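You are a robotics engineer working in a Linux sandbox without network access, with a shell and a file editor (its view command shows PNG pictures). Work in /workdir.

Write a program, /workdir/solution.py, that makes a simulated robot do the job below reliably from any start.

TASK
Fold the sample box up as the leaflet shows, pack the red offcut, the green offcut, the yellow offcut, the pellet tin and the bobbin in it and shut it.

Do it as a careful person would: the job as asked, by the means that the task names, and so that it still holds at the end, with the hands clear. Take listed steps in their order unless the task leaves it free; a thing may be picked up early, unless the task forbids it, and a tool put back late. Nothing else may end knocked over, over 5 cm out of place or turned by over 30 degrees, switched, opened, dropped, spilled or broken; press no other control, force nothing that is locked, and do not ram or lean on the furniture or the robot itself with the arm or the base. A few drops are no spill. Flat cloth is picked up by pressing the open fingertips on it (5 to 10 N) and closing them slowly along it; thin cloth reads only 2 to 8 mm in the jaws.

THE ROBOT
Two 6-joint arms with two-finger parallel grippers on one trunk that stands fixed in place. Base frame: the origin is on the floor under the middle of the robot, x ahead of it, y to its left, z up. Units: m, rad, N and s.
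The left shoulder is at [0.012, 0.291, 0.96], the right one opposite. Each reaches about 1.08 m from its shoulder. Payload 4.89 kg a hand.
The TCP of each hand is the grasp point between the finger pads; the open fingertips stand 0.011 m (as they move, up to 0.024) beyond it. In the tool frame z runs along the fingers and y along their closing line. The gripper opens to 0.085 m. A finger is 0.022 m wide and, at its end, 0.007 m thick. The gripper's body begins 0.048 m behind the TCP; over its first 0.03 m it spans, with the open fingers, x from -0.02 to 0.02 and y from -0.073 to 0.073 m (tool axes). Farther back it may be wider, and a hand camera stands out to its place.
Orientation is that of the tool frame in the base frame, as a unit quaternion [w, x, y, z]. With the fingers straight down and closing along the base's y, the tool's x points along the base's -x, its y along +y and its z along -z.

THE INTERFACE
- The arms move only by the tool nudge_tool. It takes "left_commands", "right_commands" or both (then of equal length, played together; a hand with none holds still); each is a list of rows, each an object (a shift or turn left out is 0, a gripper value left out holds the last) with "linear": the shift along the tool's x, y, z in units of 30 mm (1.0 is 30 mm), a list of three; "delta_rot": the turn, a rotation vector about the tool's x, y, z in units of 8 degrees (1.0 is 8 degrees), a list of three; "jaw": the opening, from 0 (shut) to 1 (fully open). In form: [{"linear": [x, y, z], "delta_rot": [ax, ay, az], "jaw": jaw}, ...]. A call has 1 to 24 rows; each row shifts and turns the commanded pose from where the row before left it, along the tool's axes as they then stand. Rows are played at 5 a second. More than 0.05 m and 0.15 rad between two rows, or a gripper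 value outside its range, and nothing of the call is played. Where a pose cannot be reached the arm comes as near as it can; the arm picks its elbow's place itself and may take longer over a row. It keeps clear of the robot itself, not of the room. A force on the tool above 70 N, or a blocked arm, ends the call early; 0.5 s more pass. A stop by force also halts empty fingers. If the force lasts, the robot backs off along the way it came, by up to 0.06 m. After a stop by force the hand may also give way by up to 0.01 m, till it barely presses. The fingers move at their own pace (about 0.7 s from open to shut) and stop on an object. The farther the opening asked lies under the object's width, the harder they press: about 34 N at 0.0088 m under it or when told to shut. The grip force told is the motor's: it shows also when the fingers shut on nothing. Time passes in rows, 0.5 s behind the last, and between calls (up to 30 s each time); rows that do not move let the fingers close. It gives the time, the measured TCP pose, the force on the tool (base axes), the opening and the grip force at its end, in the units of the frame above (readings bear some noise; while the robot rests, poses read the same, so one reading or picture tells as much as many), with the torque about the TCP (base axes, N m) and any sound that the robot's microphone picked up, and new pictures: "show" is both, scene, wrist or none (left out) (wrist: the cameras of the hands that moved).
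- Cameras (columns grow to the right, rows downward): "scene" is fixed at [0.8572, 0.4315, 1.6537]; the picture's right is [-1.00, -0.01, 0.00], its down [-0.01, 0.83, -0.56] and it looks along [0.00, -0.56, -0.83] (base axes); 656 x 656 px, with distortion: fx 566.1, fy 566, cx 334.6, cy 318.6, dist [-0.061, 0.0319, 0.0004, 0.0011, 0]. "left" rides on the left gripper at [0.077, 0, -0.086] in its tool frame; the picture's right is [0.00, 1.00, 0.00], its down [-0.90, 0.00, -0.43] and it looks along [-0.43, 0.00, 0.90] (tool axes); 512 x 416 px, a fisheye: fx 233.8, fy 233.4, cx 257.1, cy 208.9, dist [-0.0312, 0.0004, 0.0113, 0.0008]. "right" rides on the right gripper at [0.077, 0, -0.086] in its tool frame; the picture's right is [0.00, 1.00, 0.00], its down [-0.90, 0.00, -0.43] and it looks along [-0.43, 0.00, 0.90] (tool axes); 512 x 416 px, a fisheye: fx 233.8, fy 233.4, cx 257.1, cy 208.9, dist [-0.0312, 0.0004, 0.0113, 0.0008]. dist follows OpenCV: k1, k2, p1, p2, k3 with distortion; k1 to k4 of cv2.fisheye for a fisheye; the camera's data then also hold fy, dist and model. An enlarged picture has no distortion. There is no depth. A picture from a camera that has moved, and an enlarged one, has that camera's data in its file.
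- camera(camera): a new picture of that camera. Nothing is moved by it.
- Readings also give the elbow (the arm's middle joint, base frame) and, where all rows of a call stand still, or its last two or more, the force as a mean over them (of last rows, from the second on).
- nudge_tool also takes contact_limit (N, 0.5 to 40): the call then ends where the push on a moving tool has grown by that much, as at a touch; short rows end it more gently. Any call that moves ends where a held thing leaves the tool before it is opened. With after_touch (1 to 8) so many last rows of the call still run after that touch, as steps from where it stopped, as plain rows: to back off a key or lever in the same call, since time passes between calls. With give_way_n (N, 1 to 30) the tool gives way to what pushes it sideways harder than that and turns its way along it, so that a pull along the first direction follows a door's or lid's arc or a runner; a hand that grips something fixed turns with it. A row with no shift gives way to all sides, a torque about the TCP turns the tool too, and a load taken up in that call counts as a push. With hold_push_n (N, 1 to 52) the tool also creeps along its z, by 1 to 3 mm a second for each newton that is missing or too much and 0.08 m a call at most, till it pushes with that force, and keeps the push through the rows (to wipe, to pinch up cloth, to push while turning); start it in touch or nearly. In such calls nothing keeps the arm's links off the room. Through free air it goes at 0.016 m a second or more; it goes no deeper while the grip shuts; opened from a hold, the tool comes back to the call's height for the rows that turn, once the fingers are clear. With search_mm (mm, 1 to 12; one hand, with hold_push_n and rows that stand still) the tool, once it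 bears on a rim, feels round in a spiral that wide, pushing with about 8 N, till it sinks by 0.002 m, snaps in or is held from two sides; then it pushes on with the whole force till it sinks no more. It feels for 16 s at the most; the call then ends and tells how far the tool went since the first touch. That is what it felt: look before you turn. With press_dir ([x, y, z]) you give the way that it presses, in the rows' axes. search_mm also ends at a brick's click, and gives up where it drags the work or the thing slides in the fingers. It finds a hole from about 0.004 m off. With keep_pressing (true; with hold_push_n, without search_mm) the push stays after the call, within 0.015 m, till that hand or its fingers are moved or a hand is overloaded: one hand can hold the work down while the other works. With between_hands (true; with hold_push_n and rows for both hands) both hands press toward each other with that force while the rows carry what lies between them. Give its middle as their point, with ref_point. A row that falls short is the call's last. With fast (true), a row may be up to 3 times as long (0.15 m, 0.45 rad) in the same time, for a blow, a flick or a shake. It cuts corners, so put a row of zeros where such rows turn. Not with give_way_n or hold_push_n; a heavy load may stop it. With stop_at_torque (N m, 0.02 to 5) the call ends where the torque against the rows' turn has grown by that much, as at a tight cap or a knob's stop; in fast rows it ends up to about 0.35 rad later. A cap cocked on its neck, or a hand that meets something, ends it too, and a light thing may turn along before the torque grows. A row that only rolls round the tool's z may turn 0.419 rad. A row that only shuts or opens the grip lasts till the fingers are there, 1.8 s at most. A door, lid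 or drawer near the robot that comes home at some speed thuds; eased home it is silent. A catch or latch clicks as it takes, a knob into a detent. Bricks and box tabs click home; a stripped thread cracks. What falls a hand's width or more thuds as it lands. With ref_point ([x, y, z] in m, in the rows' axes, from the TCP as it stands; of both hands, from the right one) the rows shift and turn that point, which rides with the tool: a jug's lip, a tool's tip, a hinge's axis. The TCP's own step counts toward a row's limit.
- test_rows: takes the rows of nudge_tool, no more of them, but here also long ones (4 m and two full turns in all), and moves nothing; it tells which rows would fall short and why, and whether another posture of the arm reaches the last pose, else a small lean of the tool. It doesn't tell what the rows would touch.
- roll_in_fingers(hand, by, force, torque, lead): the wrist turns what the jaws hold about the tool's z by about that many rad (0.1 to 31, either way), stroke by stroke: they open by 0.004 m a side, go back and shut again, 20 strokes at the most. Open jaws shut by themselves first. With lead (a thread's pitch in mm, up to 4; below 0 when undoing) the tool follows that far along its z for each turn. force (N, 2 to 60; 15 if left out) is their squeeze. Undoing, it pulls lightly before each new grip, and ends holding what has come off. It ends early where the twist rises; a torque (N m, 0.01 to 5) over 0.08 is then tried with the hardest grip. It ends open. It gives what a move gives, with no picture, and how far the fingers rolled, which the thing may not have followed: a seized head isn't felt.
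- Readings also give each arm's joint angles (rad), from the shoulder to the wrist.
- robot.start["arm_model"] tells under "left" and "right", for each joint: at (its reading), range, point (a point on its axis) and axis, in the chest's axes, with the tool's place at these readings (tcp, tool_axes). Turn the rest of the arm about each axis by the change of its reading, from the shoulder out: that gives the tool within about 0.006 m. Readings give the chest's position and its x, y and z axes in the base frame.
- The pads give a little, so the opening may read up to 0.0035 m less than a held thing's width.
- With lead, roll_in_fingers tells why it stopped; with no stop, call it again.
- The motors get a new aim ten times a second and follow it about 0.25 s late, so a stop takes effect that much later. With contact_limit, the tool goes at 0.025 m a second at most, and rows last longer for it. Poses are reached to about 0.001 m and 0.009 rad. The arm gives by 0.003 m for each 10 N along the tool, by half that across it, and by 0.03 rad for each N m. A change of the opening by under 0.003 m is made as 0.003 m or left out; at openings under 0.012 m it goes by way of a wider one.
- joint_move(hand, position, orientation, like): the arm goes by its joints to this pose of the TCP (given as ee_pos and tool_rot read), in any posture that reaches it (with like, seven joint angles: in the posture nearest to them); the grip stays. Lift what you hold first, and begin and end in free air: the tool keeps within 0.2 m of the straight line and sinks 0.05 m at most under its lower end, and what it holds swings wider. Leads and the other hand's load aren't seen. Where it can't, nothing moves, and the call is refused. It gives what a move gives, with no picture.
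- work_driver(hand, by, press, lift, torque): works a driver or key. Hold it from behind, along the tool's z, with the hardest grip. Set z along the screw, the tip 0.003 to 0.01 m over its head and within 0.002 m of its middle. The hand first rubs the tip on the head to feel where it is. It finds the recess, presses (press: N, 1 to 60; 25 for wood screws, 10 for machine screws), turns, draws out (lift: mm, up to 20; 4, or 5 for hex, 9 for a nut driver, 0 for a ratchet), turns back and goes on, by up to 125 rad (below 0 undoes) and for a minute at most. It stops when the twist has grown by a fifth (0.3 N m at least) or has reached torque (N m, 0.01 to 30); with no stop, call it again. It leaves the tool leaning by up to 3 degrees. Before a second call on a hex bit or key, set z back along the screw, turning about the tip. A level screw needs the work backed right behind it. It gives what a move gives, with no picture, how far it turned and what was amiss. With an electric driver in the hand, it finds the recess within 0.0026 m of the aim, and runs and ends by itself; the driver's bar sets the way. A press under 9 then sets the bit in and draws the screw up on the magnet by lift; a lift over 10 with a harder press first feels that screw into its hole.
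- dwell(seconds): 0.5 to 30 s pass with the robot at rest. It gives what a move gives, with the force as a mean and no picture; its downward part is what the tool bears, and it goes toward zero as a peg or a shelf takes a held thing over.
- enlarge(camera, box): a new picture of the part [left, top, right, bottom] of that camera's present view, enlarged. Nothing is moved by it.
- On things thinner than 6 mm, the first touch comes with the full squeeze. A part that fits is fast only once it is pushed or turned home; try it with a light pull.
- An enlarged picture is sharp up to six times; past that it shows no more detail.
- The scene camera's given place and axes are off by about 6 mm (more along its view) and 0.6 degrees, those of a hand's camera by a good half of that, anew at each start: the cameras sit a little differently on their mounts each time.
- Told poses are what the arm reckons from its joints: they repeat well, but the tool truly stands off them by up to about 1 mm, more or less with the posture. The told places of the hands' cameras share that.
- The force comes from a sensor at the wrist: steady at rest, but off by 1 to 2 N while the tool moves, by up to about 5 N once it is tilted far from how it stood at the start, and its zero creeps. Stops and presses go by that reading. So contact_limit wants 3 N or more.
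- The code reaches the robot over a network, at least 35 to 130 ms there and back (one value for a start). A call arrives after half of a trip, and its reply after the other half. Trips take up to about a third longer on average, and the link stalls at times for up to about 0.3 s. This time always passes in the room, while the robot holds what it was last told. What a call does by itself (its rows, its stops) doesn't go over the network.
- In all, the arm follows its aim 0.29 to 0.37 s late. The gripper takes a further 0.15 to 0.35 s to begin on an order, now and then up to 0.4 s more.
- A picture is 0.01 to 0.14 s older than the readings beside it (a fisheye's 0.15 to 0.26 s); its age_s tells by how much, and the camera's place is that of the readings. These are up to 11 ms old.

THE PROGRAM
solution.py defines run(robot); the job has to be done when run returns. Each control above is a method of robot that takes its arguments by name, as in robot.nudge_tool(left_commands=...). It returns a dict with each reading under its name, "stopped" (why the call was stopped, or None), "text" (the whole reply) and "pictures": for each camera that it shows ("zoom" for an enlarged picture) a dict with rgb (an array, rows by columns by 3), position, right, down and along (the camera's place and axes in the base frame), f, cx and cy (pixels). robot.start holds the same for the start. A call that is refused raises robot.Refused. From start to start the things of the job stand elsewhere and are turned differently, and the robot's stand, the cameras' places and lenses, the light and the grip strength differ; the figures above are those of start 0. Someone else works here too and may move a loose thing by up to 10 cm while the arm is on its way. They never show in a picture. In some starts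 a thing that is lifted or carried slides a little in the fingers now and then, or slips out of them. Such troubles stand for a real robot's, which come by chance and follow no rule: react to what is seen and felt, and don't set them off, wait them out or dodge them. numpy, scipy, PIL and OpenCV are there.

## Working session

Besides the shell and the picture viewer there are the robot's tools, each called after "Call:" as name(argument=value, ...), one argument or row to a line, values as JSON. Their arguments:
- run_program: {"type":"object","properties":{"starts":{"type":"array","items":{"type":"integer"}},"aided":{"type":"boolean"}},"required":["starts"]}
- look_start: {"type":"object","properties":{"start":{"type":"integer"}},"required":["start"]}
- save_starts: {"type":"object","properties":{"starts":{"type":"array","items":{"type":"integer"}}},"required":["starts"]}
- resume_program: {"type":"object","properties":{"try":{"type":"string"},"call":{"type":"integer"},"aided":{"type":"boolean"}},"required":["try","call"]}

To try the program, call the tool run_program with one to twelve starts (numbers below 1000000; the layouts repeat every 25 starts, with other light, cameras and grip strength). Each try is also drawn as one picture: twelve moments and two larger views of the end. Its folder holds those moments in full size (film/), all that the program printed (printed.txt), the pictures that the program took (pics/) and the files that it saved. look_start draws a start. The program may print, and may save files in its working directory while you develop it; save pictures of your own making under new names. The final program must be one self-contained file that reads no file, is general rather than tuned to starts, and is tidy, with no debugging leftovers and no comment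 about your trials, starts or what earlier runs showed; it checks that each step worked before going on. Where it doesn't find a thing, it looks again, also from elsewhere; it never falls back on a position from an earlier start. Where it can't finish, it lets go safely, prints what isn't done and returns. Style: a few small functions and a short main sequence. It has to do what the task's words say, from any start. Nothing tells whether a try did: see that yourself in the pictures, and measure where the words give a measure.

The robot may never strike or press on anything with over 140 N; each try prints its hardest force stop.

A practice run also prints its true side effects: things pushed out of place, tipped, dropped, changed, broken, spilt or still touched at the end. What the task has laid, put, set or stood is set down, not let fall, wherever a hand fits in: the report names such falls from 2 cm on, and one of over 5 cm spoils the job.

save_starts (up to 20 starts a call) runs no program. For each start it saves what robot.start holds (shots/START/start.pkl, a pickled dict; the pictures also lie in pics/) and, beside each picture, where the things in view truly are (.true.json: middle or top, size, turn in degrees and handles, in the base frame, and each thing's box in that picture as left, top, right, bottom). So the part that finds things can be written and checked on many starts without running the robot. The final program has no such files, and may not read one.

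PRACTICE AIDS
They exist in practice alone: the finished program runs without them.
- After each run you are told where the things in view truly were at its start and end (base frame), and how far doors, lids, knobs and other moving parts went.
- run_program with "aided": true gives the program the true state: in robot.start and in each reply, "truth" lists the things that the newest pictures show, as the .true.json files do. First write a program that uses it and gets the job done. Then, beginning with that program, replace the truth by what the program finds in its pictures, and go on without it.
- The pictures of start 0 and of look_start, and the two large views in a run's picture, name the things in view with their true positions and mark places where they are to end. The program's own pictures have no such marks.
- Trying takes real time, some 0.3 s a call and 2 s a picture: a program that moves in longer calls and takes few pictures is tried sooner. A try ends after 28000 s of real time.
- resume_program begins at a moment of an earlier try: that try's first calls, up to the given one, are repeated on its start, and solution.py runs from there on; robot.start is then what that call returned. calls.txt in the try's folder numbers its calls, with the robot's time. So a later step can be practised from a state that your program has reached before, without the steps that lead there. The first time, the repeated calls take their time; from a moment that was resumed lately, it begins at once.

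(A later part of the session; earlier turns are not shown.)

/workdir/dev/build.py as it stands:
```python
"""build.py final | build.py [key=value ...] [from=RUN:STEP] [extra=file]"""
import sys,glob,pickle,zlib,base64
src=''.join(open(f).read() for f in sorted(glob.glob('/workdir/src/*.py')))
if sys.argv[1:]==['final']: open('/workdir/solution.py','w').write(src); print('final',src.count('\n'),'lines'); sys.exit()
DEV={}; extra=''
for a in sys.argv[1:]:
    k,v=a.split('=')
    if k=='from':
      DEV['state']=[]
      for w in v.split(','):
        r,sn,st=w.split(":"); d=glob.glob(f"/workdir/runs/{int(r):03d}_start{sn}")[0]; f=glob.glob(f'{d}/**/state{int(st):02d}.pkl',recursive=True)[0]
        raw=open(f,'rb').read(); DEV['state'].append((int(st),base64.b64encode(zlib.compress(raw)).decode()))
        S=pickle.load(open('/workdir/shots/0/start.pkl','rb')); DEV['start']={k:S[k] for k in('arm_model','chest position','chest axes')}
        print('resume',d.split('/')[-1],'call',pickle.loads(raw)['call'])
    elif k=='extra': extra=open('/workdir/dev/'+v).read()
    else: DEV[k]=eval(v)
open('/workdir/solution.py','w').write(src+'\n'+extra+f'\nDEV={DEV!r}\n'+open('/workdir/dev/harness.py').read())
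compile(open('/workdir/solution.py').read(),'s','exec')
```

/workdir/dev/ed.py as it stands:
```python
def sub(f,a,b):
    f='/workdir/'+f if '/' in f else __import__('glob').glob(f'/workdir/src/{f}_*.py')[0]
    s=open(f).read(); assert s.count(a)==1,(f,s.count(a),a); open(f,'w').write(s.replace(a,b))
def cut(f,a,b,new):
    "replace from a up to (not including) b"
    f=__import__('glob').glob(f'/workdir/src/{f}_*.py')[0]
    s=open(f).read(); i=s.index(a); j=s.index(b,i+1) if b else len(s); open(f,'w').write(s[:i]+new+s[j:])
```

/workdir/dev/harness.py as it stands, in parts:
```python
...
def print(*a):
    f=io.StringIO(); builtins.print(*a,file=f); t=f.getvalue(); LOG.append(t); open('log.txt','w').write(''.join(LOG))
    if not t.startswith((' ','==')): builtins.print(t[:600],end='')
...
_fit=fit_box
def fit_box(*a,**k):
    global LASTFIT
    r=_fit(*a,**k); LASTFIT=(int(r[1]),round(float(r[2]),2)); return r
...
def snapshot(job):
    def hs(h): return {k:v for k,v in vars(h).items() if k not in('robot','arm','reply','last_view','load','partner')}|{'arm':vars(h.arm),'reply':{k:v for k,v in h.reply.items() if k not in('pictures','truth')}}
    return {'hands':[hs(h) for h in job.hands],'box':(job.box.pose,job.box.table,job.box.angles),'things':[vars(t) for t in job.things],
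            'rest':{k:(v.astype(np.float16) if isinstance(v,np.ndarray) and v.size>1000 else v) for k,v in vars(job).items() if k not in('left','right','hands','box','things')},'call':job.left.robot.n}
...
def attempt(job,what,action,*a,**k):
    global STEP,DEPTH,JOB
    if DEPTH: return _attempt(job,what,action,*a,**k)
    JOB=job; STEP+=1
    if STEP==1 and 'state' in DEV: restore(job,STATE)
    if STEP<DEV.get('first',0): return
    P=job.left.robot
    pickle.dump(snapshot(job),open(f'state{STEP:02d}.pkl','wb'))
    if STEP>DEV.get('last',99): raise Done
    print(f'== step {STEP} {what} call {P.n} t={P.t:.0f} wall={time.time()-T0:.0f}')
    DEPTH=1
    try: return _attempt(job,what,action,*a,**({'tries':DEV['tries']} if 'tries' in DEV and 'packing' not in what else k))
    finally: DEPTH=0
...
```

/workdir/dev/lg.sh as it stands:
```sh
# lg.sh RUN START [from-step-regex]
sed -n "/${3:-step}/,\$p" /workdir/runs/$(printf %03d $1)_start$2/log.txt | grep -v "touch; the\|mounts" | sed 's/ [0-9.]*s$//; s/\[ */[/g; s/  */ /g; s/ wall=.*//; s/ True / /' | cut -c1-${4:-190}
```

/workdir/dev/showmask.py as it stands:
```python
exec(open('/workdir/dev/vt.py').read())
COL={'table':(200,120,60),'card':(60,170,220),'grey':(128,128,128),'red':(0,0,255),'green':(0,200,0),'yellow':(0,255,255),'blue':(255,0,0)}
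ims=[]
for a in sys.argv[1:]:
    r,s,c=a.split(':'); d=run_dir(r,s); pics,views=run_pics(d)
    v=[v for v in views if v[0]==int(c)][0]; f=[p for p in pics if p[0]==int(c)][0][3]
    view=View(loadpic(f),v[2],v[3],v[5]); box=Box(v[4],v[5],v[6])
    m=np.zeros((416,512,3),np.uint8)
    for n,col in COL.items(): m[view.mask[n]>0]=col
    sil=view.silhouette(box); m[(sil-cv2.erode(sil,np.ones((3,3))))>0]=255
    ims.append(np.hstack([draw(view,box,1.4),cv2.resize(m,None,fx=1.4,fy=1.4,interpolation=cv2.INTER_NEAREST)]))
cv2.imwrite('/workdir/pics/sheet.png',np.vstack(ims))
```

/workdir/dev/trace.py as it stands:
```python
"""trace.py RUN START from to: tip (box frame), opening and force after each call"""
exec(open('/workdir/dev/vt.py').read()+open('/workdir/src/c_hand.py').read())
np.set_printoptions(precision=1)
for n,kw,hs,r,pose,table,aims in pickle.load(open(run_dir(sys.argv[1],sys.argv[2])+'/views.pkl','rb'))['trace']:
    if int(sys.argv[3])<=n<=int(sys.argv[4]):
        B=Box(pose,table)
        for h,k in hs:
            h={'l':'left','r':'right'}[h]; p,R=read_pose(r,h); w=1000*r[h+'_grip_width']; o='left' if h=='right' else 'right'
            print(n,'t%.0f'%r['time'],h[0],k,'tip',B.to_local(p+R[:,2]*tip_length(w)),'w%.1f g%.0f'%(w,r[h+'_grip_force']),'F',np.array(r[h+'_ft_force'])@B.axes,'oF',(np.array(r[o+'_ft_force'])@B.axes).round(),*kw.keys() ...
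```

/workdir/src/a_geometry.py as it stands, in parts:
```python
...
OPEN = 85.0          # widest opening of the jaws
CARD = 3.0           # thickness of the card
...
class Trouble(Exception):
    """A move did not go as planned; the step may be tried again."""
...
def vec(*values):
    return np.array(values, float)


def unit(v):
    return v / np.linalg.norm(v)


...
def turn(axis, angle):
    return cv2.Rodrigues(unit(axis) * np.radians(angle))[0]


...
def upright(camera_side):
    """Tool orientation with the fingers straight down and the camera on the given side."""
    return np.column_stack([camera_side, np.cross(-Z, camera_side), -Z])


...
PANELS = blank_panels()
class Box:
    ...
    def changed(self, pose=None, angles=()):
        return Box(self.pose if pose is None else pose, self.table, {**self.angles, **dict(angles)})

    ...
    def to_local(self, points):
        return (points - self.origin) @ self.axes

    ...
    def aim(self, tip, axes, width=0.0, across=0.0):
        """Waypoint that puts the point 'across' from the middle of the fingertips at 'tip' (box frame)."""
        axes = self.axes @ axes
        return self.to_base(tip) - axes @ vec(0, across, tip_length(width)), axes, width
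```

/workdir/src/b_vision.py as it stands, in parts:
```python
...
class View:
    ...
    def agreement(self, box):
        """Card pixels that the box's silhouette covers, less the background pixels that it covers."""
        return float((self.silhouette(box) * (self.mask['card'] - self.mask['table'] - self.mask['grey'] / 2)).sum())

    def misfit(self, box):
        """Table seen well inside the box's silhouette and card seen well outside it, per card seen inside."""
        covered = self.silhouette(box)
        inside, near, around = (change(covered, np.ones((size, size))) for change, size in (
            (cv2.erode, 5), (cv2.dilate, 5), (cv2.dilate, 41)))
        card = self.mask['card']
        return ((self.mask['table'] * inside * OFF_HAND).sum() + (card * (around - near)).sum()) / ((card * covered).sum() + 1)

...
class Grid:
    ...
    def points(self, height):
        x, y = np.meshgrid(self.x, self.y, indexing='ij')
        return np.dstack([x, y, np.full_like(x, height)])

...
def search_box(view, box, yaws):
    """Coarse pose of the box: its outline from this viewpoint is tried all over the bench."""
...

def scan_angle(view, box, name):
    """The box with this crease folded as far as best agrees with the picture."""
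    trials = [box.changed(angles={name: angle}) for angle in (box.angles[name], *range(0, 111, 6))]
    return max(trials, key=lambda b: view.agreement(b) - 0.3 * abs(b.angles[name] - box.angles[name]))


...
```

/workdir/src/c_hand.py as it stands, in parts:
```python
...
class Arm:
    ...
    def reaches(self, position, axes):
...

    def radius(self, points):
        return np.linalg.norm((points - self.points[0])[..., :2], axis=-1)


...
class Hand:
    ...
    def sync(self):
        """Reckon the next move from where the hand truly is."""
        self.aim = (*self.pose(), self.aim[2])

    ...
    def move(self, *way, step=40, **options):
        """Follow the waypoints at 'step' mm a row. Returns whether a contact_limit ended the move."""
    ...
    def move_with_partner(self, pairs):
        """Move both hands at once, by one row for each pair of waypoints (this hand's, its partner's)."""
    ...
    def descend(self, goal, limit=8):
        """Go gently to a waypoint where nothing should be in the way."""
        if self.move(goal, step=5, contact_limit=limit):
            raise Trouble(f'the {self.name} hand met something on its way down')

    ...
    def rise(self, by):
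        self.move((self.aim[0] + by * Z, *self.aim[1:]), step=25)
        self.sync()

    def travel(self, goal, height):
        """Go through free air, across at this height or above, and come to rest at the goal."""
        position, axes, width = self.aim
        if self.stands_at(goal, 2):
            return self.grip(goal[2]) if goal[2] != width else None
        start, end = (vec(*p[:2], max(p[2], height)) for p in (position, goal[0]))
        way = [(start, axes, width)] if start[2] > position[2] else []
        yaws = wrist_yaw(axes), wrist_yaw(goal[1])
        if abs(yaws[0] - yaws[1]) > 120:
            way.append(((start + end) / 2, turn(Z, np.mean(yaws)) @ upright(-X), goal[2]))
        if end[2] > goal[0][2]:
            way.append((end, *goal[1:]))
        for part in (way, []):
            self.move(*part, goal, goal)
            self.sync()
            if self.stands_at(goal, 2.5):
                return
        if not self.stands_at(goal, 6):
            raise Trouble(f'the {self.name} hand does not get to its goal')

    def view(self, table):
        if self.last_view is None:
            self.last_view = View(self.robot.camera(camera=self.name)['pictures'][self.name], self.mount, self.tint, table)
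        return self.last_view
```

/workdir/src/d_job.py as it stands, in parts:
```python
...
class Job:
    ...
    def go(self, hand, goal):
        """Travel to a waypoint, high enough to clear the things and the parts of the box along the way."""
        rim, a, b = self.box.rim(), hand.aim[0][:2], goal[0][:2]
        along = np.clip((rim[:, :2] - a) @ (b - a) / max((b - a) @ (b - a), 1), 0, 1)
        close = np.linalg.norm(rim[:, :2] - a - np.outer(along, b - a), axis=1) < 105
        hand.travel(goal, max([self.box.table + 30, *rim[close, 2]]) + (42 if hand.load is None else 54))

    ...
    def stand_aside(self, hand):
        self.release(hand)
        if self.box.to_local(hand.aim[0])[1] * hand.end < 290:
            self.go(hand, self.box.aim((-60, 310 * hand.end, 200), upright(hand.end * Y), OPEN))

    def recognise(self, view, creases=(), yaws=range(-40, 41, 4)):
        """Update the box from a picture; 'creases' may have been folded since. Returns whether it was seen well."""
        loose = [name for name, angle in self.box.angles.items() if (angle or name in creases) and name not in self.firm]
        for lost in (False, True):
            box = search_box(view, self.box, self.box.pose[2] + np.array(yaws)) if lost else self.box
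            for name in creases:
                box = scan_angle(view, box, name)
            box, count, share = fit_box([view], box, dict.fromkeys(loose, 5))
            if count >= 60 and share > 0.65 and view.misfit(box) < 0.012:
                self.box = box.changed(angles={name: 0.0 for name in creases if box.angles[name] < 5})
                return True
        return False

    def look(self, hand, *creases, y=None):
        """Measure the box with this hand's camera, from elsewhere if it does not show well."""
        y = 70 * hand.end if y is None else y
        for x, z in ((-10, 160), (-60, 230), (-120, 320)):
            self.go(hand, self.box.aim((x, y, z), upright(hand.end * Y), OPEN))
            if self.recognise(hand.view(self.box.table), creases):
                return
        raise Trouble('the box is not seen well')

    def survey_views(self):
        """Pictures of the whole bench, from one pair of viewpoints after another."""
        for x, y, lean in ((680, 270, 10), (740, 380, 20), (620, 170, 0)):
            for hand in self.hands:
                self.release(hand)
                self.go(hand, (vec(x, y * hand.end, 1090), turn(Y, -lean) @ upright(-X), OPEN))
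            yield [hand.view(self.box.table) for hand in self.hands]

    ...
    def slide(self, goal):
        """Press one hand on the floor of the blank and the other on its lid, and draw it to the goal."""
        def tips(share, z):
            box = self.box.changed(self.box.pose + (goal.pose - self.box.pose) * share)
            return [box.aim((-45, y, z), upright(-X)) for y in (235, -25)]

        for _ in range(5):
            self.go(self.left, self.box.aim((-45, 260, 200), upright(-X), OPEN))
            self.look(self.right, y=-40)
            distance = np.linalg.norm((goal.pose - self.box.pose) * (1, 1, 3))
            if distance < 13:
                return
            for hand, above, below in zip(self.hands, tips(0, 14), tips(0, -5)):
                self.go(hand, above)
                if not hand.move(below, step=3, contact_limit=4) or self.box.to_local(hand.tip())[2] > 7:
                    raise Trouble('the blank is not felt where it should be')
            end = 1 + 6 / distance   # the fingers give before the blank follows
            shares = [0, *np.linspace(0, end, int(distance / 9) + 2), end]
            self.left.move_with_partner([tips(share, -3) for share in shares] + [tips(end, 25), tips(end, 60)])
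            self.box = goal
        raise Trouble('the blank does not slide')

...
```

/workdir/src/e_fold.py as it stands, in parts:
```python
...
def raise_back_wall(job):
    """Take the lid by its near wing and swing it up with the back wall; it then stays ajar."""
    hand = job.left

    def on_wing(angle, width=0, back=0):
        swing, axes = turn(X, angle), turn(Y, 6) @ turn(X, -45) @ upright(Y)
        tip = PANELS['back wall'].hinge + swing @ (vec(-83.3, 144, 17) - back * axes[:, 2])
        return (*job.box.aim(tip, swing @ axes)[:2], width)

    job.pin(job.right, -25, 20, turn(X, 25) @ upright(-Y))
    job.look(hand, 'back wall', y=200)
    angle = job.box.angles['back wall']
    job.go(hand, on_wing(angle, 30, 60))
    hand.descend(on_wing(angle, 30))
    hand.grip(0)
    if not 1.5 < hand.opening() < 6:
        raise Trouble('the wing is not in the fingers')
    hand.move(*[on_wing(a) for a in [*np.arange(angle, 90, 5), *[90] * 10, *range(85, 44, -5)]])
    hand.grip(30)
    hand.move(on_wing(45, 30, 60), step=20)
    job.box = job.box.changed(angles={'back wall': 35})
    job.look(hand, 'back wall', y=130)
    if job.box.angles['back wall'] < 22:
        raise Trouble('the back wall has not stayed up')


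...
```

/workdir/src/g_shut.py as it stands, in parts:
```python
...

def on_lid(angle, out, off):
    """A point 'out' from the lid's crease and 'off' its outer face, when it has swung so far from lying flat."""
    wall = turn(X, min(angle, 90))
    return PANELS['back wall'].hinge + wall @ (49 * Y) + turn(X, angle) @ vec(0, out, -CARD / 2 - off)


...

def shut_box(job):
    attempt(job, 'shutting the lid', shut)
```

```bash
cd /workdir; grep "\[322\]\|\[358\]\|\[352\]" runs/068_start4/log.txt; sed -n '/step 20/,/step 21/p' runs/068_start4/log.txt | grep offcut; ls runs/068_start4/pics | tail -24 | grep png | tr '\n' ' '; python3 - <<'EOF'
import pickle,numpy as np
V=pickle.load(open('/workdir/runs/068_start4/views.pkl','rb'))
for n,c,t in V['log'][-9:]:
    print(n,c,[(x['name'].replace('sample box','sb'),np.round(np.array(x['centre'])*1000).astype(int).tolist(),x.get('now')) for x in t if 'box' not in x['name'] or x['name'] in('sample box',)])
EOF
```

```text
    [322] stop: stopped in row 6 (left hand): touch; the c
    [358] stop: stopped in row 7 (left hand): touch; the c
    red offcut 1.00 [682.2  84.4 742.7] 2 err [0.2 0.4] -1
    green offcut 1.00 [681.6  47.7 742.7] 1 err [0.6 0.7] -0
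    yellow offcut 0.99 [682.7   2.6 742.7] 1 err [ 0.7 -0.4] 0
343_right.png 346_left.png 353_left.png 359_left.png 361_left.png 375_right.png 378_left.png 392_right.png 394_right.png 396_right.png 399_left.png 413_right.png 311 left [('sb', [706, 39, 741], None), ('red offcut', [682, 84, 755], None), ('green offcut', [681, 47, 755], None), ('yellow offcut', [682, 3, 755], None), ('pellet tin', [759, 8, 758], None), ('bobbin', [758, 71, 758], None)]
313 left [('sb', [706, 39, 741], None), ('red offcut', [682, 84, 755], None), ('green offcut', [681, 47, 755], None), ('yellow offcut', [682, 3, 755], None), ('pellet tin', [759, 8, 758], None), ('bobbin', [758, 71, 758], None)]
326 right [('sb', [689, 45, 741], None), ('red offcut', [663, 89, 755], None), ('green offcut', [664, 53, 755], None), ('yellow offcut', [668, 8, 755], None), ('pellet tin', [744, 18, 758], None), ('bobbin', [740, 82, 758], None)]
329 left [('sb', [689, 45, 741], None), ('red offcut', [663, 89, 755], None), ('green offcut', [664, 53, 755], None), ('yellow offcut', [668, 8, 755], None), ('pellet tin', [744, 18, 758], None), ('bobbin', [740, 82, 758], None)]
342 right [('sb', [691, 16, 741], None), ('red offcut', [664, 59, 755], None), ('green offcut', [666, 24, 755], None), ('yellow offcut', [670, -21, 755], None), ('pellet tin', [746, -10, 758], None), ('bobbin', [741, 54, 758], None)]
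344 right [('sb', [691, 16, 741], None), ('red offcut', [664, 59, 755], None), ('green offcut', [666, 24, 755], None), ('yellow offcut', [670, -21, 755], None), ('pellet tin', [746, -10, 758], None), ('bobbin', [741, 54, 758], None)]
346 right [('sb', [691, 16, 741], None), ('red offcut', [664, 59, 755], None), ('green offcut', [666, 24, 755], None), ('yellow offcut', [670, -21, 755], None), ('pellet tin', [746, -10, 758], None), ('bobbin', [741, 54, 758], None)]
349 left [('sb', [691, 16, 741], None), ('red offcut', [664, 59, 755], None), ('green offcut', [666, 24, 755], None), ('yellow offcut', [670, -21, 755], None), ('pellet tin', [746, -10, 758], None), ('bobbin', [741, 54, 758], None)]
362 right [('sb', [691, 18, 741], None), ('red offcut', [665, 59, 755], None), ('green offcut', [666, 25, 755], None), ('yellow offcut', [670, -20, 755], None), ('pellet tin', [746, -9, 758], None)]
```

```bash
cd /workdir; sh dev/lg.sh 68 1 "step 20" 150 | head -12; c=$(grep "step 20" runs/068_start1/log.txt | head -1 | sed 's/.*call \([0-9]*\).*/\1/'); python3 dev/trace.py 68 1 $c $((c+13)); for s in 0 1 2 3 5; do echo; sh dev/lg.sh 68 $s "step 1 " 110 | sed -n '1,/step 3 /p' | grep "look\|==" ; done; grep -c False runs/068_start*/log.txt
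```

```text
== step 20 packing the bobbin call 290 t=632
 grasp left head -1 lean 0 roll 0 open 66 depth 4.0
 bobbin 0.90 [709. 396.4 739. ] 0 err [-2. 1.4] 
 grasp left head -1 lean 0 roll 0 open 66 depth 4.0
packing the bobbin: the bobbin is not in the fingers
 grasp left head -1 lean 0 roll 0 open 66 depth 4.0
 bobbin 0.93 [719.6 301.5 739. ] 0 err [-1.4 1.5] 
 grasp left head -1 lean 0 roll 0 open 66 depth 4.0
 bobbin 0.92 [719.4 301.8 739. ] 0 err [-1.6 1.8] 
 grasp left head -1 lean 0 roll 0 open 66 depth 4.0
 [308] look l [751.1 -38.8 -0.8] err [-0.5 0.8 -0.5] mis 0.000 (109, 0.67) bw=35 flap=47 nbe=95/97 nw=94 fbe=96/96 fw=98
 [314] look l [750.9 -39.2 -1.3] err [-0.7 0.5 -1. ] mis 0.000 (125, 0.82) bw=34 flap=47 nbe=95/97 nw=94 fbe=96/93 fw=98
291 t636 r 13 tip [ -59.9 -310.3  199.3] w85.2 g0 F [-0.2  0.4 -1.3] oF [ 0.  0. -0.] 
292 t640 l 15 tip [-52.8 436.  110.6] w85.2 g0 F [0.8 0.6 0.2] oF [-1.  0. -1.] 
294 t641 l 2 tip [-52.4 436.1  65.6] w66.4 g0 F [0.3 0.4 0. ] oF [-0. -0. -0.] 
295 t644 l 11 tip [-51.2 436.4  15.5] w66.4 g0 F [0.4 0.3 0.3] oF [-0. -0. -0.] contact_limit 
296 t646 l 2 tip [-51.2 436.3   9.1] w0.0 g16 F [0.2 0.6 0.4] oF [-1. -0. -0.] 
297 t648 l 2 tip [-51.2 436.3  15.7] w66.4 g0 F [ 0.7  0.3 -0.1] oF [-1.  0. -0.] 
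298 t650 l 5 tip [-50.6 435.6 129.4] w66.4 g0 F [-0.1  0.7 -0.6] oF [-0. -0. -0.] 
299 t652 l 2 tip [-51.7 436.2 111.9] w85.2 g0 F [ 0.7 -0.3 -0.1] oF [-1. -0. -0.] 
301 t656 l 8 tip [-39.4 342.4 111.6] w85.2 g0 F [0.9 0.5 0. ] oF [-0. -0. -1.] 
303 t658 l 7 tip [-39.2 341.2  66.1] w66.4 g0 F [0.4 0.5 0.5] oF [ 0.  0. -2.] 

== step 1 finding the box and the things call 0 t=0
 [3] look l [817. -170.8 10.8] err [-5.2 -0.8 -0.7] mis 0.005 (156, 0.74) 
 [6] look r [816.7 -170. 11.2] err [-5.6 0. -0.2] mis 0.002 (198, 0.93) 
== step 2 making room call 23 t=42
 [26] look r [823.3 -168.2 11. ] err [0.9 1.8 -0.4] mis 0.001 (155, 0.99) 
 [34] look r [772.8 -59.5 1.9] err [0.6 1.9 -0.4] mis 0.002 (166, 0.99) 
 [42] look r [762. -39.9 0.3] err [0.7 1.6 -0.4] mis 0.002 (159, 0.99) 
== step 3 raising the near side call 42 t=88

== step 1 finding the box and the things call 0 t=0
 [3] look l [827.5 -8.5 -3.8] err [-1.5 -0.5 -0.3] mis 0.000 (235, 0.98) 
 [6] look r [829. -11.4 -3.6] err [-0.1 -3.4 -0.3] mis 0.002 (212, 0.99) 
== step 2 making room call 24 t=45
 [37] look r [829. -7.4 -3.6] err [-0.3 0.5 -0.2] mis 0.001 (217, 1.0) 
 [45] look r [759.2 -32.4 0.9] err [-0.1 1. -0.3] mis 0.000 (180, 0.99) 
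 [53] look r [742.3 -39.3 0.6] err [0.1 1. -0.3] mis 0.001 (178, 0.99) 
== step 3 raising the near side call 53 t=107

== step 1 finding the box and the things call 0 t=0
 [3] look l False [780. 0. 0.] err [-8.3 -25.8 15.3] mis 0.269 (152, 0.63) 
 [4] look r [787.9 27.5 -15.2] err [-0.4 1.7 0.1] mis 0.009 (222, 0.96) 
 [6] look l False [787.9 27.5 -15.2] err [-0.3 1.9 0.1] mis 0.003 (97, 0.48) 
== step 2 making room call 22 t=40
 [25] look r [788.6 25.6 -15.2] err [0.3 -0.1 0.1] mis 0.002 (178, 0.99) 
 [33] look r [713.7 41.4 -2.9] err [0.5 0. -0. ] mis 0.001 (150, 0.99) 
 [41] look r [692.2 40.6 -0.2] err [0. 0.1 0. ] mis 0.001 (144, 0.99) 
== step 3 raising the near side call 41 t=82

== step 1 finding the box and the things call 0 t=0
 [3] look l [795.5 -39.5 26.9] err [3. 3.6 0.2] mis 0.003 (231, 0.98) 
 [6] look r False [795.5 -39.5 26.9] err [2.9 3.6 0.3] mis 0.002 (98, 0.45) 
== step 2 making room call 22 t=40
 [25] look r [793.5 -41.4 26.7] err [0.4 1.6 0. ] mis 0.002 (162, 0.99) 
 [33] look r [769.6 -39.2 9. ] err [1.1 1.1 -0.1] mis 0.001 (174, 0.99) 
 [41] look r [758.7 -38.4 3. ] err [1. 1.4 -0.1] mis 0.001 (184, 0.99) 
== step 3 raising the near side call 41 t=85

== step 1 finding the box and the things call 0 t=0
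 [3] look l [787.1 -32.1 14.3] err [-8.7 10. -0.2] mis 0.009 (149, 0.87) 
 [6] look r [797.2 -41.6 14.7] err [1.6 0.4 0.1] mis 0.002 (145, 0.69) 
== step 2 making room call 22 t=38
 [25] look r [795.1 -40.5 14.5] err [-0.7 1.6 -0. ] mis 0.000 (217, 0.99) 
 [33] look r [717.6 -27.2 6. ] err [-0.8 1.7 -0. ] mis 0.000 (183, 0.99) 
 [41] look r [704.3 -28. 3.3] err [-0.7 1.2 -0.2] mis 0.000 (183, 0.99) 
 [49] look r [697.4 -28.7 1.7] err [-1. 1.5 -0.2] mis 0.000 (181, 1.0) 
== step 3 raising the near side call 49 t=97
runs/068_start0/log.txt:0
runs/068_start1/log.txt:0
runs/068_start2/log.txt:2
runs/068_start3/log.txt:1
runs/068_start4/log.txt:4
runs/068_start5/log.txt:0
```

```bash
cd /workdir; python3 - <<'EOF'
exec(open('/workdir/dev/ed.py').read())
sub('c','''    def radius(self, points):''','''    def drawn_in(self, position, axes):
        """The position, brought toward the shoulder as far as is needed to reach it."""
        inward = unit((self.points[0] - position) * (1, 1, 0))
        return next((position + inward * by for by in range(0, 150, 15) if self.reaches(position + inward * by, axes)), position)

    def radius(self, points):''')
sub('c','''        self.move((self.aim[0] + by * Z, *self.aim[1:]), step=25)
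''','''        self.move((self.arm.drawn_in(self.aim[0] + by * Z, self.aim[1]), *self.aim[1:]), step=25)
''')
sub('c','''        start, end = (vec(*p[:2], max(p[2], height)) for p in (position, goal[0]))
''','''        start, end = (self.arm.drawn_in(vec(*p[:2], max(p[2], height)), a) for p, a, _ in (self.aim, goal))
''')
cut('b','def scan_angle','def fit_box','''def scan_angles(view, believed, names):
    """The box with these creases folded as far as best agrees with the picture."""
    box = believed
    for group, step in [(names, 18)] + [([name], 6) for name in names]:
        trials = [box.changed(angles=zip(group, angles)) for angles in product(range(0, 111, step), repeat=len(group))]
        box = max([box] + trials,
                  key=lambda b: view.agreement(b) - 0.3 * sum(abs(b.angles[n] - believed.angles[n]) for n in names))
    return box


''')
cut('d','''        for lost in (False, True):''','''                self.box = box.changed(angles={name: 0.0''','''        box = self.box
        for lost in (False, False, True, False):
            pose = search_box(view, self.box, self.box.pose[2] + np.array(yaws)).pose if lost else box.pose
            box, count, share = fit_box([view], scan_angles(view, self.box.changed(pose), creases), dict.fromkeys(loose, 5))
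            if count >= 60 and share > 0.4 and view.misfit(box) < 0.012:
''')
sub('d',"end = 1 + 6 / distance   # the fingers give before the blank follows","end = 1.15 + 4 / distance   # the blank lags behind the fingers")
cut('g','def on_lid','def shut_box','''def swung(job):
    """How far the lid has swung from lying flat on the table; 180 when it is shut."""
    return job.box.angles['back wall'] + min(job.box.angles['lid'], 94)


def backing(job, slope, y=83, z=44):
    """The left fingers: one behind the top of the back wall, the other holding the lid at this slope."""
    return job.box.aim((0, y, z), turn(X, -slope - 5) @ upright(-X), OPEN, OPEN / 2)


def fronting(job, y, z, lean=12):
    """The shut right fingers, coming from the front, with their leading corner at (y, z)."""
    axes = turn(X, lean) @ upright(-Y)
    return job.box.aim(vec(0, y, z) + 11 * axes[:, 0], axes)


def swing_lid(job):
    """Push the lid over with one open finger until the other stands behind the back wall; the right hand is a stop."""
    def behind_lid(angle, out, off):
        tip = PANELS['back wall'].hinge + turn(X, angle) @ vec(0, 49 + out, -CARD / 2 - off)
        return job.box.aim(tip, turn(X, -30) @ upright(-X), OPEN, -OPEN / 2 - 7)

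    hand, start = job.left, min(job.box.angles['back wall'] + job.box.angles['lid'] / 2, 90)
    job.go(job.right, fronting(job, -105, 40, 30))
    job.right.descend(fronting(job, -86, 24, 30))
    job.go(hand, behind_lid(start, 164, 29))
    hand.move(*[behind_lid(a, 137, np.interp(a, (30, 60, 90), (10, 0, -3))) for a in np.arange(start, 94, 4)],
              backing(job, 50, 125, 36), step=16)
    if hand.move(*[backing(job, slope) for slope in range(50, 24, -5)], step=5, contact_limit=16):
        raise Trouble('the lid jams')
    job.box = job.box.changed(angles={'back wall': 90, 'lid': 65})
    job.right.move(fronting(job, -135, 50, 30), fronting(job, -135, 125, 0), fronting(job, -135, 125, 0), step=25)


def tuck_flap(job):
    """Bend the flap in with the right fingers while the left ones lower the lid, until it is behind the front wall."""
    hand = job.right
    hand.move(fronting(job, -105, 120), step=10)
    hand.move_with_partner([(fronting(job, y, z), backing(job, 25)) for y, z in (
        (-97, 114), (-90, 108), (-86, 104), (-83, 100), (-80, 96), (-76, 92), (-73, 89), (-69, 87), (-65, 86), (-65, 86))])
    hand.move_with_partner([(fronting(job, -65, np.interp(slope, (13, 25), (58, 86))), backing(job, slope))
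                            for slope in range(25, 12, -1)])
    hand.move(fronting(job, -80, 64), fronting(job, -120, 110), step=10)


def shut(job):
    job.stand_aside(job.left)
    job.look(job.right, 'back wall', 'lid', y=-130)
    swing_lid(job)
    if not job.recognise(job.right.view(job.box.table), ['lid']):
        raise Trouble('the box is not seen well')
    if swung(job) < 162:
        tuck_flap(job)
    job.left.move(*[backing(job, slope, 80.5) for slope in range(13, -4, -1)], contact_limit=12)
    job.left.rise(100)
    job.stand_aside(job.left)
    job.look(job.right, 'back wall', 'lid', y=-130)
    if swung(job) < 175:
        raise Trouble('the lid does not stay shut')


''')
EOF
cat > dev/x2.py <<'EOF'
_shut=shut
def shut(job):
    for h in job.hands:
        h.reply=h.robot.start; h.sync(); h.last_view=None
    _shut(job)
EOF
cat > dev/x3.py <<'EOF'
_shut=shut; FIRST=[1]
def shut(job):
    if FIRST:
        FIRST.pop()
        for h in job.hands:
            h.reply=h.robot.start; h.sync(); h.last_view=None
    _shut(job)
EOF
python3 dev/build.py verbose=1 from=68:4:21 extra=x3.py
```

```text
resume 068_start4 call 311
```

Call:
resume_program(
  try="068_start4",
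  call=326,
  aided=true,
)

```text
start 4: the program ran to its end; ended at 711 s after 0 calls; force stops 0; side effects: none; picture: runs/069_start4/film.png
truly, at the start (base frame, m): sample box middle [0.789, 0.086, 0.741], turned 14.0 degrees; red offcut middle [0.843, -0.242, 0.752], turned -67.0 degrees; sample box inside top [0.789, 0.087, 0.743], turned 14.0 degrees; green offcut middle [0.635, -0.114, 0.752], turned 84.0 degrees; yellow offcut middle [0.747, -0.262, 0.752], turned 76.0 degrees; pellet tin middle [0.945, -0.186, 0.755], turned 21.0 degrees; bobbin middle [0.752, 0.514, 0.755], turned -49.0 degrees; sample box left lid wing middle [0.634, 0.263, 0.741], turned to 0.0 degrees (shut 90.0, open 0.0); sample box lid middle [0.738, 0.286, 0.741], turned to 0.0 degrees (shut 90.0, open 0.0); sample box lid flap middle [0.714, 0.38, 0.741], turned to 0.0 degrees (shut 90.0, open 0.0); sample box left back ear middle [0.651, 0.159, 0.741], turned to 0.0 degrees (shut 90.0, open 0.0); sample box back wall middle [0.763, 0.189, 0.741], turned to -0.0 degrees (shut 90.0, open 0.0); sample box right lid wing middle [0.839, 0.316, 0.741], turned to 0.0 degrees (shut 90.0, open 0.0); sample box right back ear middle [0.875, 0.217, 0.741], turned to 0.0 degrees (shut 90.0, open 0.0); sample box left side middle [0.677, 0.057, 0.741], turned to 0.0 degrees (shut 90.0, open 0.0); sample box left front ear middle [0.704, -0.047, 0.741], turned to -0.0 degrees (shut 90.0, open 0.0)
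truly, at the end (base frame, m): sample box middle [0.689, 0.045, 0.741], turned 4.0 degrees; red offcut middle [0.663, 0.089, 0.755], turned 5.0 degrees; sample box inside top [0.689, 0.047, 0.743], turned 4.0 degrees; green offcut middle [0.664, 0.053, 0.755], turned 4.0 degrees; yellow offcut middle [0.668, 0.008, 0.755], turned 4.0 degrees; pellet tin middle [0.744, 0.018, 0.758], turned 24.0 degrees; bobbin middle [0.74, 0.082, 0.758], turned -46.0 degrees; sample box wall top middle [0.695, -0.033, 0.791], turned to 90.0 degrees (shut 90.0, open 0.0); sample box front wall middle [0.696, -0.036, 0.766], turned to 89.4 degrees (shut 90.0, open 0.0); sample box inner wall middle [0.695, -0.029, 0.766], turned to 89.2 degrees (shut 90.0, open 0.0); sample box left front ear middle [0.633, -0.038, 0.766], turned to 89.6 degrees (shut 90.0, open 0.0); sample box right front ear middle [0.758, -0.028, 0.766], turned to 89.6 degrees (shut 90.0, open 0.0); sample box lid flap middle [0.679, 0.176, 0.935], turned to 60.5 degrees (shut 90.0, open 0.0); sample box lid middle [0.679, 0.179, 0.847], turned to 42.8 degrees (shut 90.0, open 0.0); sample box left side middle [0.598, 0.038, 0.766], turned to 89.2 degrees (shut 90.0, open 0.0); sample box right side middle [0.781, 0.052, 0.766], turned to 89.2 degrees (shut 90.0, open 0.0)
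truly, parts that move: sample box left lid wing turns from 90 (shut) to 0 (open) degrees: 0 at the start, 0 to 172 on the way, 95.7 at the end; sample box lid turns from 90 (shut) to 0 (open) degrees: 0 at the start, -5 to 78.2 on the way, 42.8 at the end; sample box lid flap turns from 90 (shut) to 0 (open) degrees: 0 at the start, 0 to 105.9 on the way, 60.5 at the end; sample box left back ear turns from 90 (shut) to 0 (open) degrees: 0 at the start, -4.3 to 172.1 on the way, 96 at the end; sample box back wall turns from 90 (shut) to 0 (open) degrees: -0 at the start, -0.2 to 90.7 on the way, 87 at the end; sample box right lid wing turns from 90 (shut) to 0 (open) degrees: 0 at the start, 0 to 172 on the way, 99 at the end; sample box right back ear turns from 90 (shut) to 0 (open) degrees: 0 at the start, -1.2 to 172.1 on the way, 95.4 at the end; sample box left side turns from 90 (shut) to 0 (open) degrees: 0 at the start, 0 to 136.6 on the way, 89.2 at the end
The box is folded, packed and shut.
end step 17 t=711 wall=0
```

```bash
cd /workdir; sh dev/lg.sh 69 4 "step 21" 170
```

```text
(no output)
```

```bash
cd /workdir; python3 - <<'EOF'
exec(open('/workdir/dev/ed.py').read())
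sub('dev/harness.py',"    if STEP<DEV.get('first',0): return\n","""    if 'first' in DEV:
        if what!=STATE.get('what','shutting the lid'): return
        STEP=DEV.pop('first')
""")
sub('dev/harness.py',"pickle.dump(snapshot(job),open(f'state{STEP:02d}.pkl','wb'))","pickle.dump(snapshot(job)|{'what':what},open(f'state{STEP:02d}.pkl','wb'))")
EOF
python3 dev/build.py verbose=1 from=68:4:21 extra=x3.py
```

```text
resume 068_start4 call 311
```

Call:
resume_program(
  try="068_start4",
  call=326,
  aided=true,
)

```text
start 4: the program ran to its end; ended at 784 s after 32 calls; force stops 1, the hardest at 82 N; side effects: none; picture: runs/070_start4/film.png
truly, at the start (base frame, m): sample box middle [0.789, 0.086, 0.741], turned 14.0 degrees; red offcut middle [0.843, -0.242, 0.752], turned -67.0 degrees; sample box inside top [0.789, 0.087, 0.743], turned 14.0 degrees; green offcut middle [0.635, -0.114, 0.752], turned 84.0 degrees; yellow offcut middle [0.747, -0.262, 0.752], turned 76.0 degrees; pellet tin middle [0.945, -0.186, 0.755], turned 21.0 degrees; bobbin middle [0.752, 0.514, 0.755], turned -49.0 degrees; sample box left lid wing middle [0.634, 0.263, 0.741], turned to 0.0 degrees (shut 90.0, open 0.0); sample box lid middle [0.738, 0.286, 0.741], turned to 0.0 degrees (shut 90.0, open 0.0); sample box lid flap middle [0.714, 0.38, 0.741], turned to 0.0 degrees (shut 90.0, open 0.0); sample box left back ear middle [0.651, 0.159, 0.741], turned to 0.0 degrees (shut 90.0, open 0.0); sample box back wall middle [0.763, 0.189, 0.741], turned to -0.0 degrees (shut 90.0, open 0.0); sample box right lid wing middle [0.839, 0.316, 0.741], turned to 0.0 degrees (shut 90.0, open 0.0); sample box right back ear middle [0.875, 0.217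, 0.741], turned to 0.0 degrees (shut 90.0, open 0.0); sample box left side middle [0.677, 0.057, 0.741], turned to 0.0 degrees (shut 90.0, open 0.0); sample box left front ear middle [0.704, -0.047, 0.741], turned to -0.0 degrees (shut 90.0, open 0.0)
truly, at the end (base frame, m): sample box middle [0.69, 0.039, 0.741], turned 5.0 degrees; red offcut middle [0.663, 0.083, 0.755], turned 6.0 degrees; sample box inside top [0.69, 0.041, 0.743], turned 5.0 degrees; green offcut middle [0.665, 0.046, 0.755], turned 4.0 degrees; yellow offcut middle [0.669, 0.001, 0.755], turned 5.0 degrees; pellet tin middle [0.745, 0.012, 0.758], turned 24.0 degrees; bobbin middle [0.74, 0.076, 0.758], turned -46.0 degrees; sample box wall top middle [0.696, -0.039, 0.791], turned to 90.0 degrees (shut 90.0, open 0.0); sample box front wall middle [0.697, -0.042, 0.766], turned to 89.4 degrees (shut 90.0, open 0.0); sample box inner wall middle [0.696, -0.035, 0.766], turned to 89.2 degrees (shut 90.0, open 0.0); sample box lid flap middle [0.685, 0.1, 0.941], turned to 40.5 degrees (shut 90.0, open 0.0); sample box left side middle [0.598, 0.031, 0.766], turned to 89.2 degrees (shut 90.0, open 0.0); sample box right side middle [0.781, 0.047, 0.766], turned to 89.2 degrees (shut 90.0, open 0.0); sample box left lid wing middle [0.599, 0.107, 0.853], turned to 95.6 degrees (shut 90.0, open 0.0); sample box lid middle [0.682, 0.133, 0.855], turned to 51.3 degrees (shut 90.0, open 0.0); sample box right lid wing middle [0.767, 0.122, 0.853], turned to 98.9 degrees (shut 90.0, open 0.0)
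truly, parts that move: sample box left lid wing turns from 90 (shut) to 0 (open) degrees: 0 at the start, 0 to 95.7 on the way, 95.6 at the end; sample box lid turns from 90 (shut) to 0 (open) degrees: 0 at the start, 0 to 87.2 on the way, 51.3 at the end; sample box lid flap turns from 90 (shut) to 0 (open) degrees: 0 at the start, 0 to 60.5 on the way, 40.5 at the end; sample box left back ear turns from 90 (shut) to 0 (open) degrees: 0 at the start, 0 to 96.3 on the way, 94.5 at the end; sample box back wall turns from 90 (shut) to 0 (open) degrees: -0 at the start, -0 to 90.6 on the way, 77.9 at the end; sample box right lid wing turns from 90 (shut) to 0 (open) degrees: 0 at the start, 0 to 99 on the way, 98.9 at the end; sample box right back ear turns from 90 (shut) to 0 (open) degrees: 0 at the start, 0 to 94.6 on the way, 89.9 at the end; sample box left side turns from 90 (shut) to 0 (open) degrees: 0 at the start, 0 to 89.2 on the way, 89.2 at the end
shutting the lid: left hand stopped in row 18 (left hand): the force on the tool passed its limit at 82 N (the readings are from after the stop); the commanded pose is now the measured one
shutting the lid: the lid does not stay shut
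shutting the lid: the lid does not stay shut
Stopped, as shutting the lid did not succeed. Not done: shutting the box.
end step 22 t=784 wall=124
```

```bash
cd /workdir; sh dev/lg.sh 70 4 "step 21" 170
```

```text
== step 21 shutting the lid call 311 t=711
 [312] look r [689.6 45.6 4.4] err [0.7 0.6 0.1] mis 0.011 (81, 0.86) bw=0 lid=0/43 flap=50/60 nbe=96 nw=94/96 fbe=97 fw=98/99
 [313] r 6r tip [-0.3 -115.2 33.4] w 0.0 F [-0.4 -0.8 1.6]
 [314] r 5r tip [0.5 -95.8 19.1] w 0.0 F [0.1 -1.2 0.9]
 [315] l 18r tip [4.2 343.1 9.6] w 83.5 F [0.6 -5. 7.4]
 [315] stop: stopped in row 18 (left hand): the force on the tool passed its limit at 82 N (the reading
shutting the lid: left hand stopped in row 18 (left hand): the force on the tool passed its limit at 82 N (the readings are from after the stop); the commanded pose is no
 [316] l 5r tip [3.4 342.9 131.1] w 85.1 F [-1. -0.9 -0.7]
 [317] r 5r tip [0.6 -95.8 130.2] w 0.0 F [-0.8 -0.3 1. ]
 [318] r 5r tip [-10.6 -130.1 159.9] w 85.1 F [-0.4 0.7 0.2]
 [319] look r [689.5 45.7 4.5] err [0.6 0.6 0.2] mis 0.000 (93, 0.89) bw=35 lid=30/43 flap=50/60 nbe=96 nw=94/96 fbe=97 fw=99/99
 [320] r 6r tip [0.2 -115.4 34.4] w 0.0 F [-0.4 0.2 1.5]
 [321] r 6r tip [-0.4 -94.8 18.3] w 0.0 F [-0.1 -1.4 1.3]
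 [322] l 8r tip [0.3 285.1 119.6] w 85.1 F [-0.3 -0.5 0.3]
 [323] l 20r tip [-0.5 100.7 71.4] w 85.1 F [-0.4 -0.2 1.6]
 [324] l 14r tip [-0.2 46.7 66.4] w 85.1 F [-0.6 0.6 1.2]
 [325] r 8r tip [0.3 -146.2 125.3] w 0.0 F [-0.9 0.7 -0.1]
 [326] look r [689.3 43.5 4.7] err [0.3 0.7 0.5] mis 0.001 (78, 0.89) bw=91/87 lid=84/67 flap=50/60 nbe=96/94 nw=94/96 fbe=97/93 fw=99/99
 [327] l 18r tip [-0.3 37.8 52.5] w 86.0 F [-2.6 1.5 9.9]
 [328] l 4r tip [-0.7 38. 147.2] w 85.1 F [-0.3 -0.5 -0.4]
 [329] l 13r tip [-60.8 309.6 200.3] w 85.1 F [0.2 0.1 -0.4]
 [330] r 2r tip [-10.8 -129.9 160.4] w 85.1 F [-0.3 -0.1 0.8]
 [331] look r [690.3 42.8 4.6] err [0.6 0.7 0.2] mis 0.000 (79, 0.91) bw=54 lid=42/50 flap=50/45 nbe=96 nw=94/96 fbe=97 fw=99/99
shutting the lid: the lid does not stay shut
 [331] look r [690.3 42.8 4.6] err [0.6 0.7 0.2] mis 0.000 (79, 0.91) bw=53 lid=42/50 flap=50/45 nbe=96 nw=94/96 fbe=97 fw=99/99
 [332] r 6r tip [-0.2 -115.1 34.6] w 0.0 F [-0.8 -0.1 1.1]
 [333] r 6r tip [0.6 -94.9 17.7] w 0.0 F [-0.1 -0.5 1.5]
 [334] l 13r tip [0.3 212.9 172.9] w 85.1 F [-1.1 -0.3 0.9]
 [335] l 14r tip [-0. 101. 71.] w 85.1 F [-1.4 -1.7 1.7]
 [336] l 14r tip [0.7 46.5 65.6] w 85.1 F [0.1 0.3 1.1]
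 [337] r 8r tip [0.3 -145.5 124.8] w 0.0 F [-0.2 0.7 -0.1]
 [338] look r [690.4 40.7 4.8] err [0.4 0.4 -0.1] mis 0.000 (62, 0.87) bw=89/85 lid=77/69 flap=50/46 nbe=96/95 nw=94/96 fbe=97/95 fw=99/99
 [339] l 18r tip [1.4 37.8 51.9] w 86.0 F [-2.5 3.6 10.7]
 [340] l 4r tip [1. 37.8 146.3] w 85.1 F [-0.3 0.5 -0.8]
 [341] l 13r tip [-60.9 309.8 200.2] w 85.1 F [0.3 -0.2 -0.6]
 [342] r 2r tip [-9.8 -129.4 159.6] w 85.1 F [-0.5 0.5 -0.2]
 [343] look r [690. 39.7 4.8] err [-0. 0.7 -0.2] mis 0.000 (77, 0.88) bw=60 lid=36/51 flap=50/40 nbe=96 nw=94/96 fbe=97 fw=99/99
shutting the lid: the lid does not stay shut
Stopped, as shutting the lid did not succeed. Not done: shutting the box.
== step 22 clearing the hands call 343 t=784
end step 22 t=784
```

```bash
cd /workdir; python3 dev/showmask.py 70:4:312 70:4:326; python3 -c "
import cv2; im=cv2.imread('/workdir/pics/sheet.png'); cv2.imwrite('/workdir/pics/sheet.png',cv2.resize(im,None,fx=0.7,fy=0.7,interpolation=cv2.INTER_AREA))"
```

```text
(no output)
```

View /workdir/pics/sheet.png

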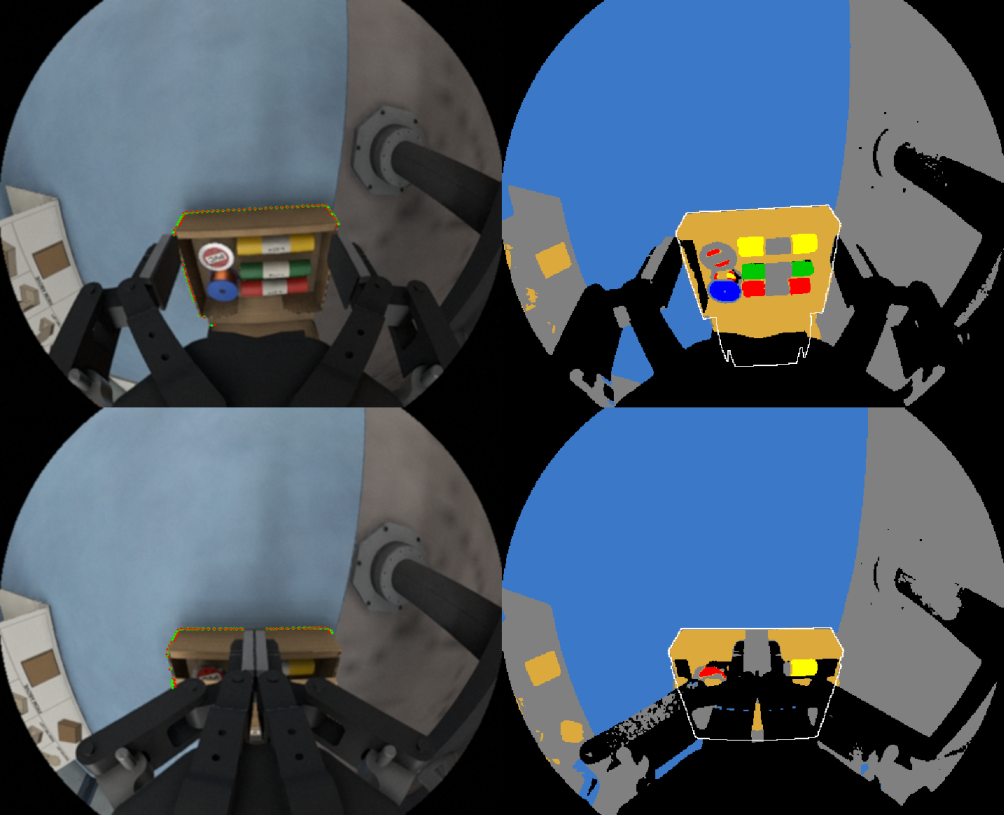

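```bash
cd /workdir; python3 - <<'EOF'
exec(open('/workdir/dev/ed.py').read())
cut('d','    def look(self, hand','    def survey_views','''    def look_from(self, hand, creases, camera_side, viewpoints):
        """Measure the box with this hand's camera, from the next viewpoint if it does not show well."""
        for viewpoint in viewpoints:
            self.go(hand, self.box.aim(viewpoint, upright(camera_side), OPEN))
            if self.recognise(hand.view(self.box.table), creases):
                return
        raise Trouble('the box is not seen well')

    def look(self, hand, *creases, y=None):
        y = 70 * hand.end if y is None else y
        self.look_from(hand, creases, hand.end * Y, [(-10, y, 160), (-60, y, 230), (-120, y, 320)])

''')
cut('g','def swung','def backing','''def lid_gap(job):
    """Measure from above by how many degrees the lid stands open."""
    job.stand_aside(job.right)
    job.look_from(job.left, ['back wall', 'lid'], -X, [(50, 20, 260), (20, -30, 300), (-30, 60, 340)])
    return 180 - job.box.angles['back wall'] - min(job.box.angles['lid'], 94)


''')
cut('g',"    hand, start = job.left","    if hand.move(","""    hand = job.left
    job.go(hand, behind_lid(32, 164, 29))
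    job.go(job.right, fronting(job, -105, 40, 30))
    job.right.descend(fronting(job, -86, 24, 30))
    hand.move(*[behind_lid(a, 137, np.interp(a, (30, 60, 90), (10, 0, -3))) for a in range(32, 94, 4)],
              backing(job, 50, 125, 36), step=16)
""")
sub('g',"""    job.right.move(fronting(job, -135, 50, 30), fronting(job, -135, 125, 0), fronting(job, -135, 125, 0), step=25)
""","""    job.right.move(fronting(job, -135, 50, 30), step=25)
""")
sub('g',"""    hand.move(fronting(job, -105, 120), step=10)
""","""    hand.move(*[job.box.aim((0, -125, 125), upright(-Y), OPEN)] * 3)
    if not job.recognise(hand.view(job.box.table)):
        raise Trouble('the box is not seen well')
    hand.move(*[fronting(job, -105, 120)] * 4)
""")
cut('g','def shut(job)','def shut_box','''def shut(job):
    lid_gap(job)
    swing_lid(job)
    tuck_flap(job)
    job.left.move(*[backing(job, slope, 80.5) for slope in range(13, -4, -1)], contact_limit=12)
    pressed = job.box.to_local(job.left.tip())[2]
    job.left.rise(100)
    job.box = job.box.changed(angles={'back wall': 89, 'lid': 91})
    if lid_gap(job) > 6 or pressed > 54:
        raise Trouble('the lid does not stay shut')


''')
EOF
python3 dev/build.py verbose=1 from=68:4:21 extra=x3.py
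```

```text
resume 068_start4 call 311
```

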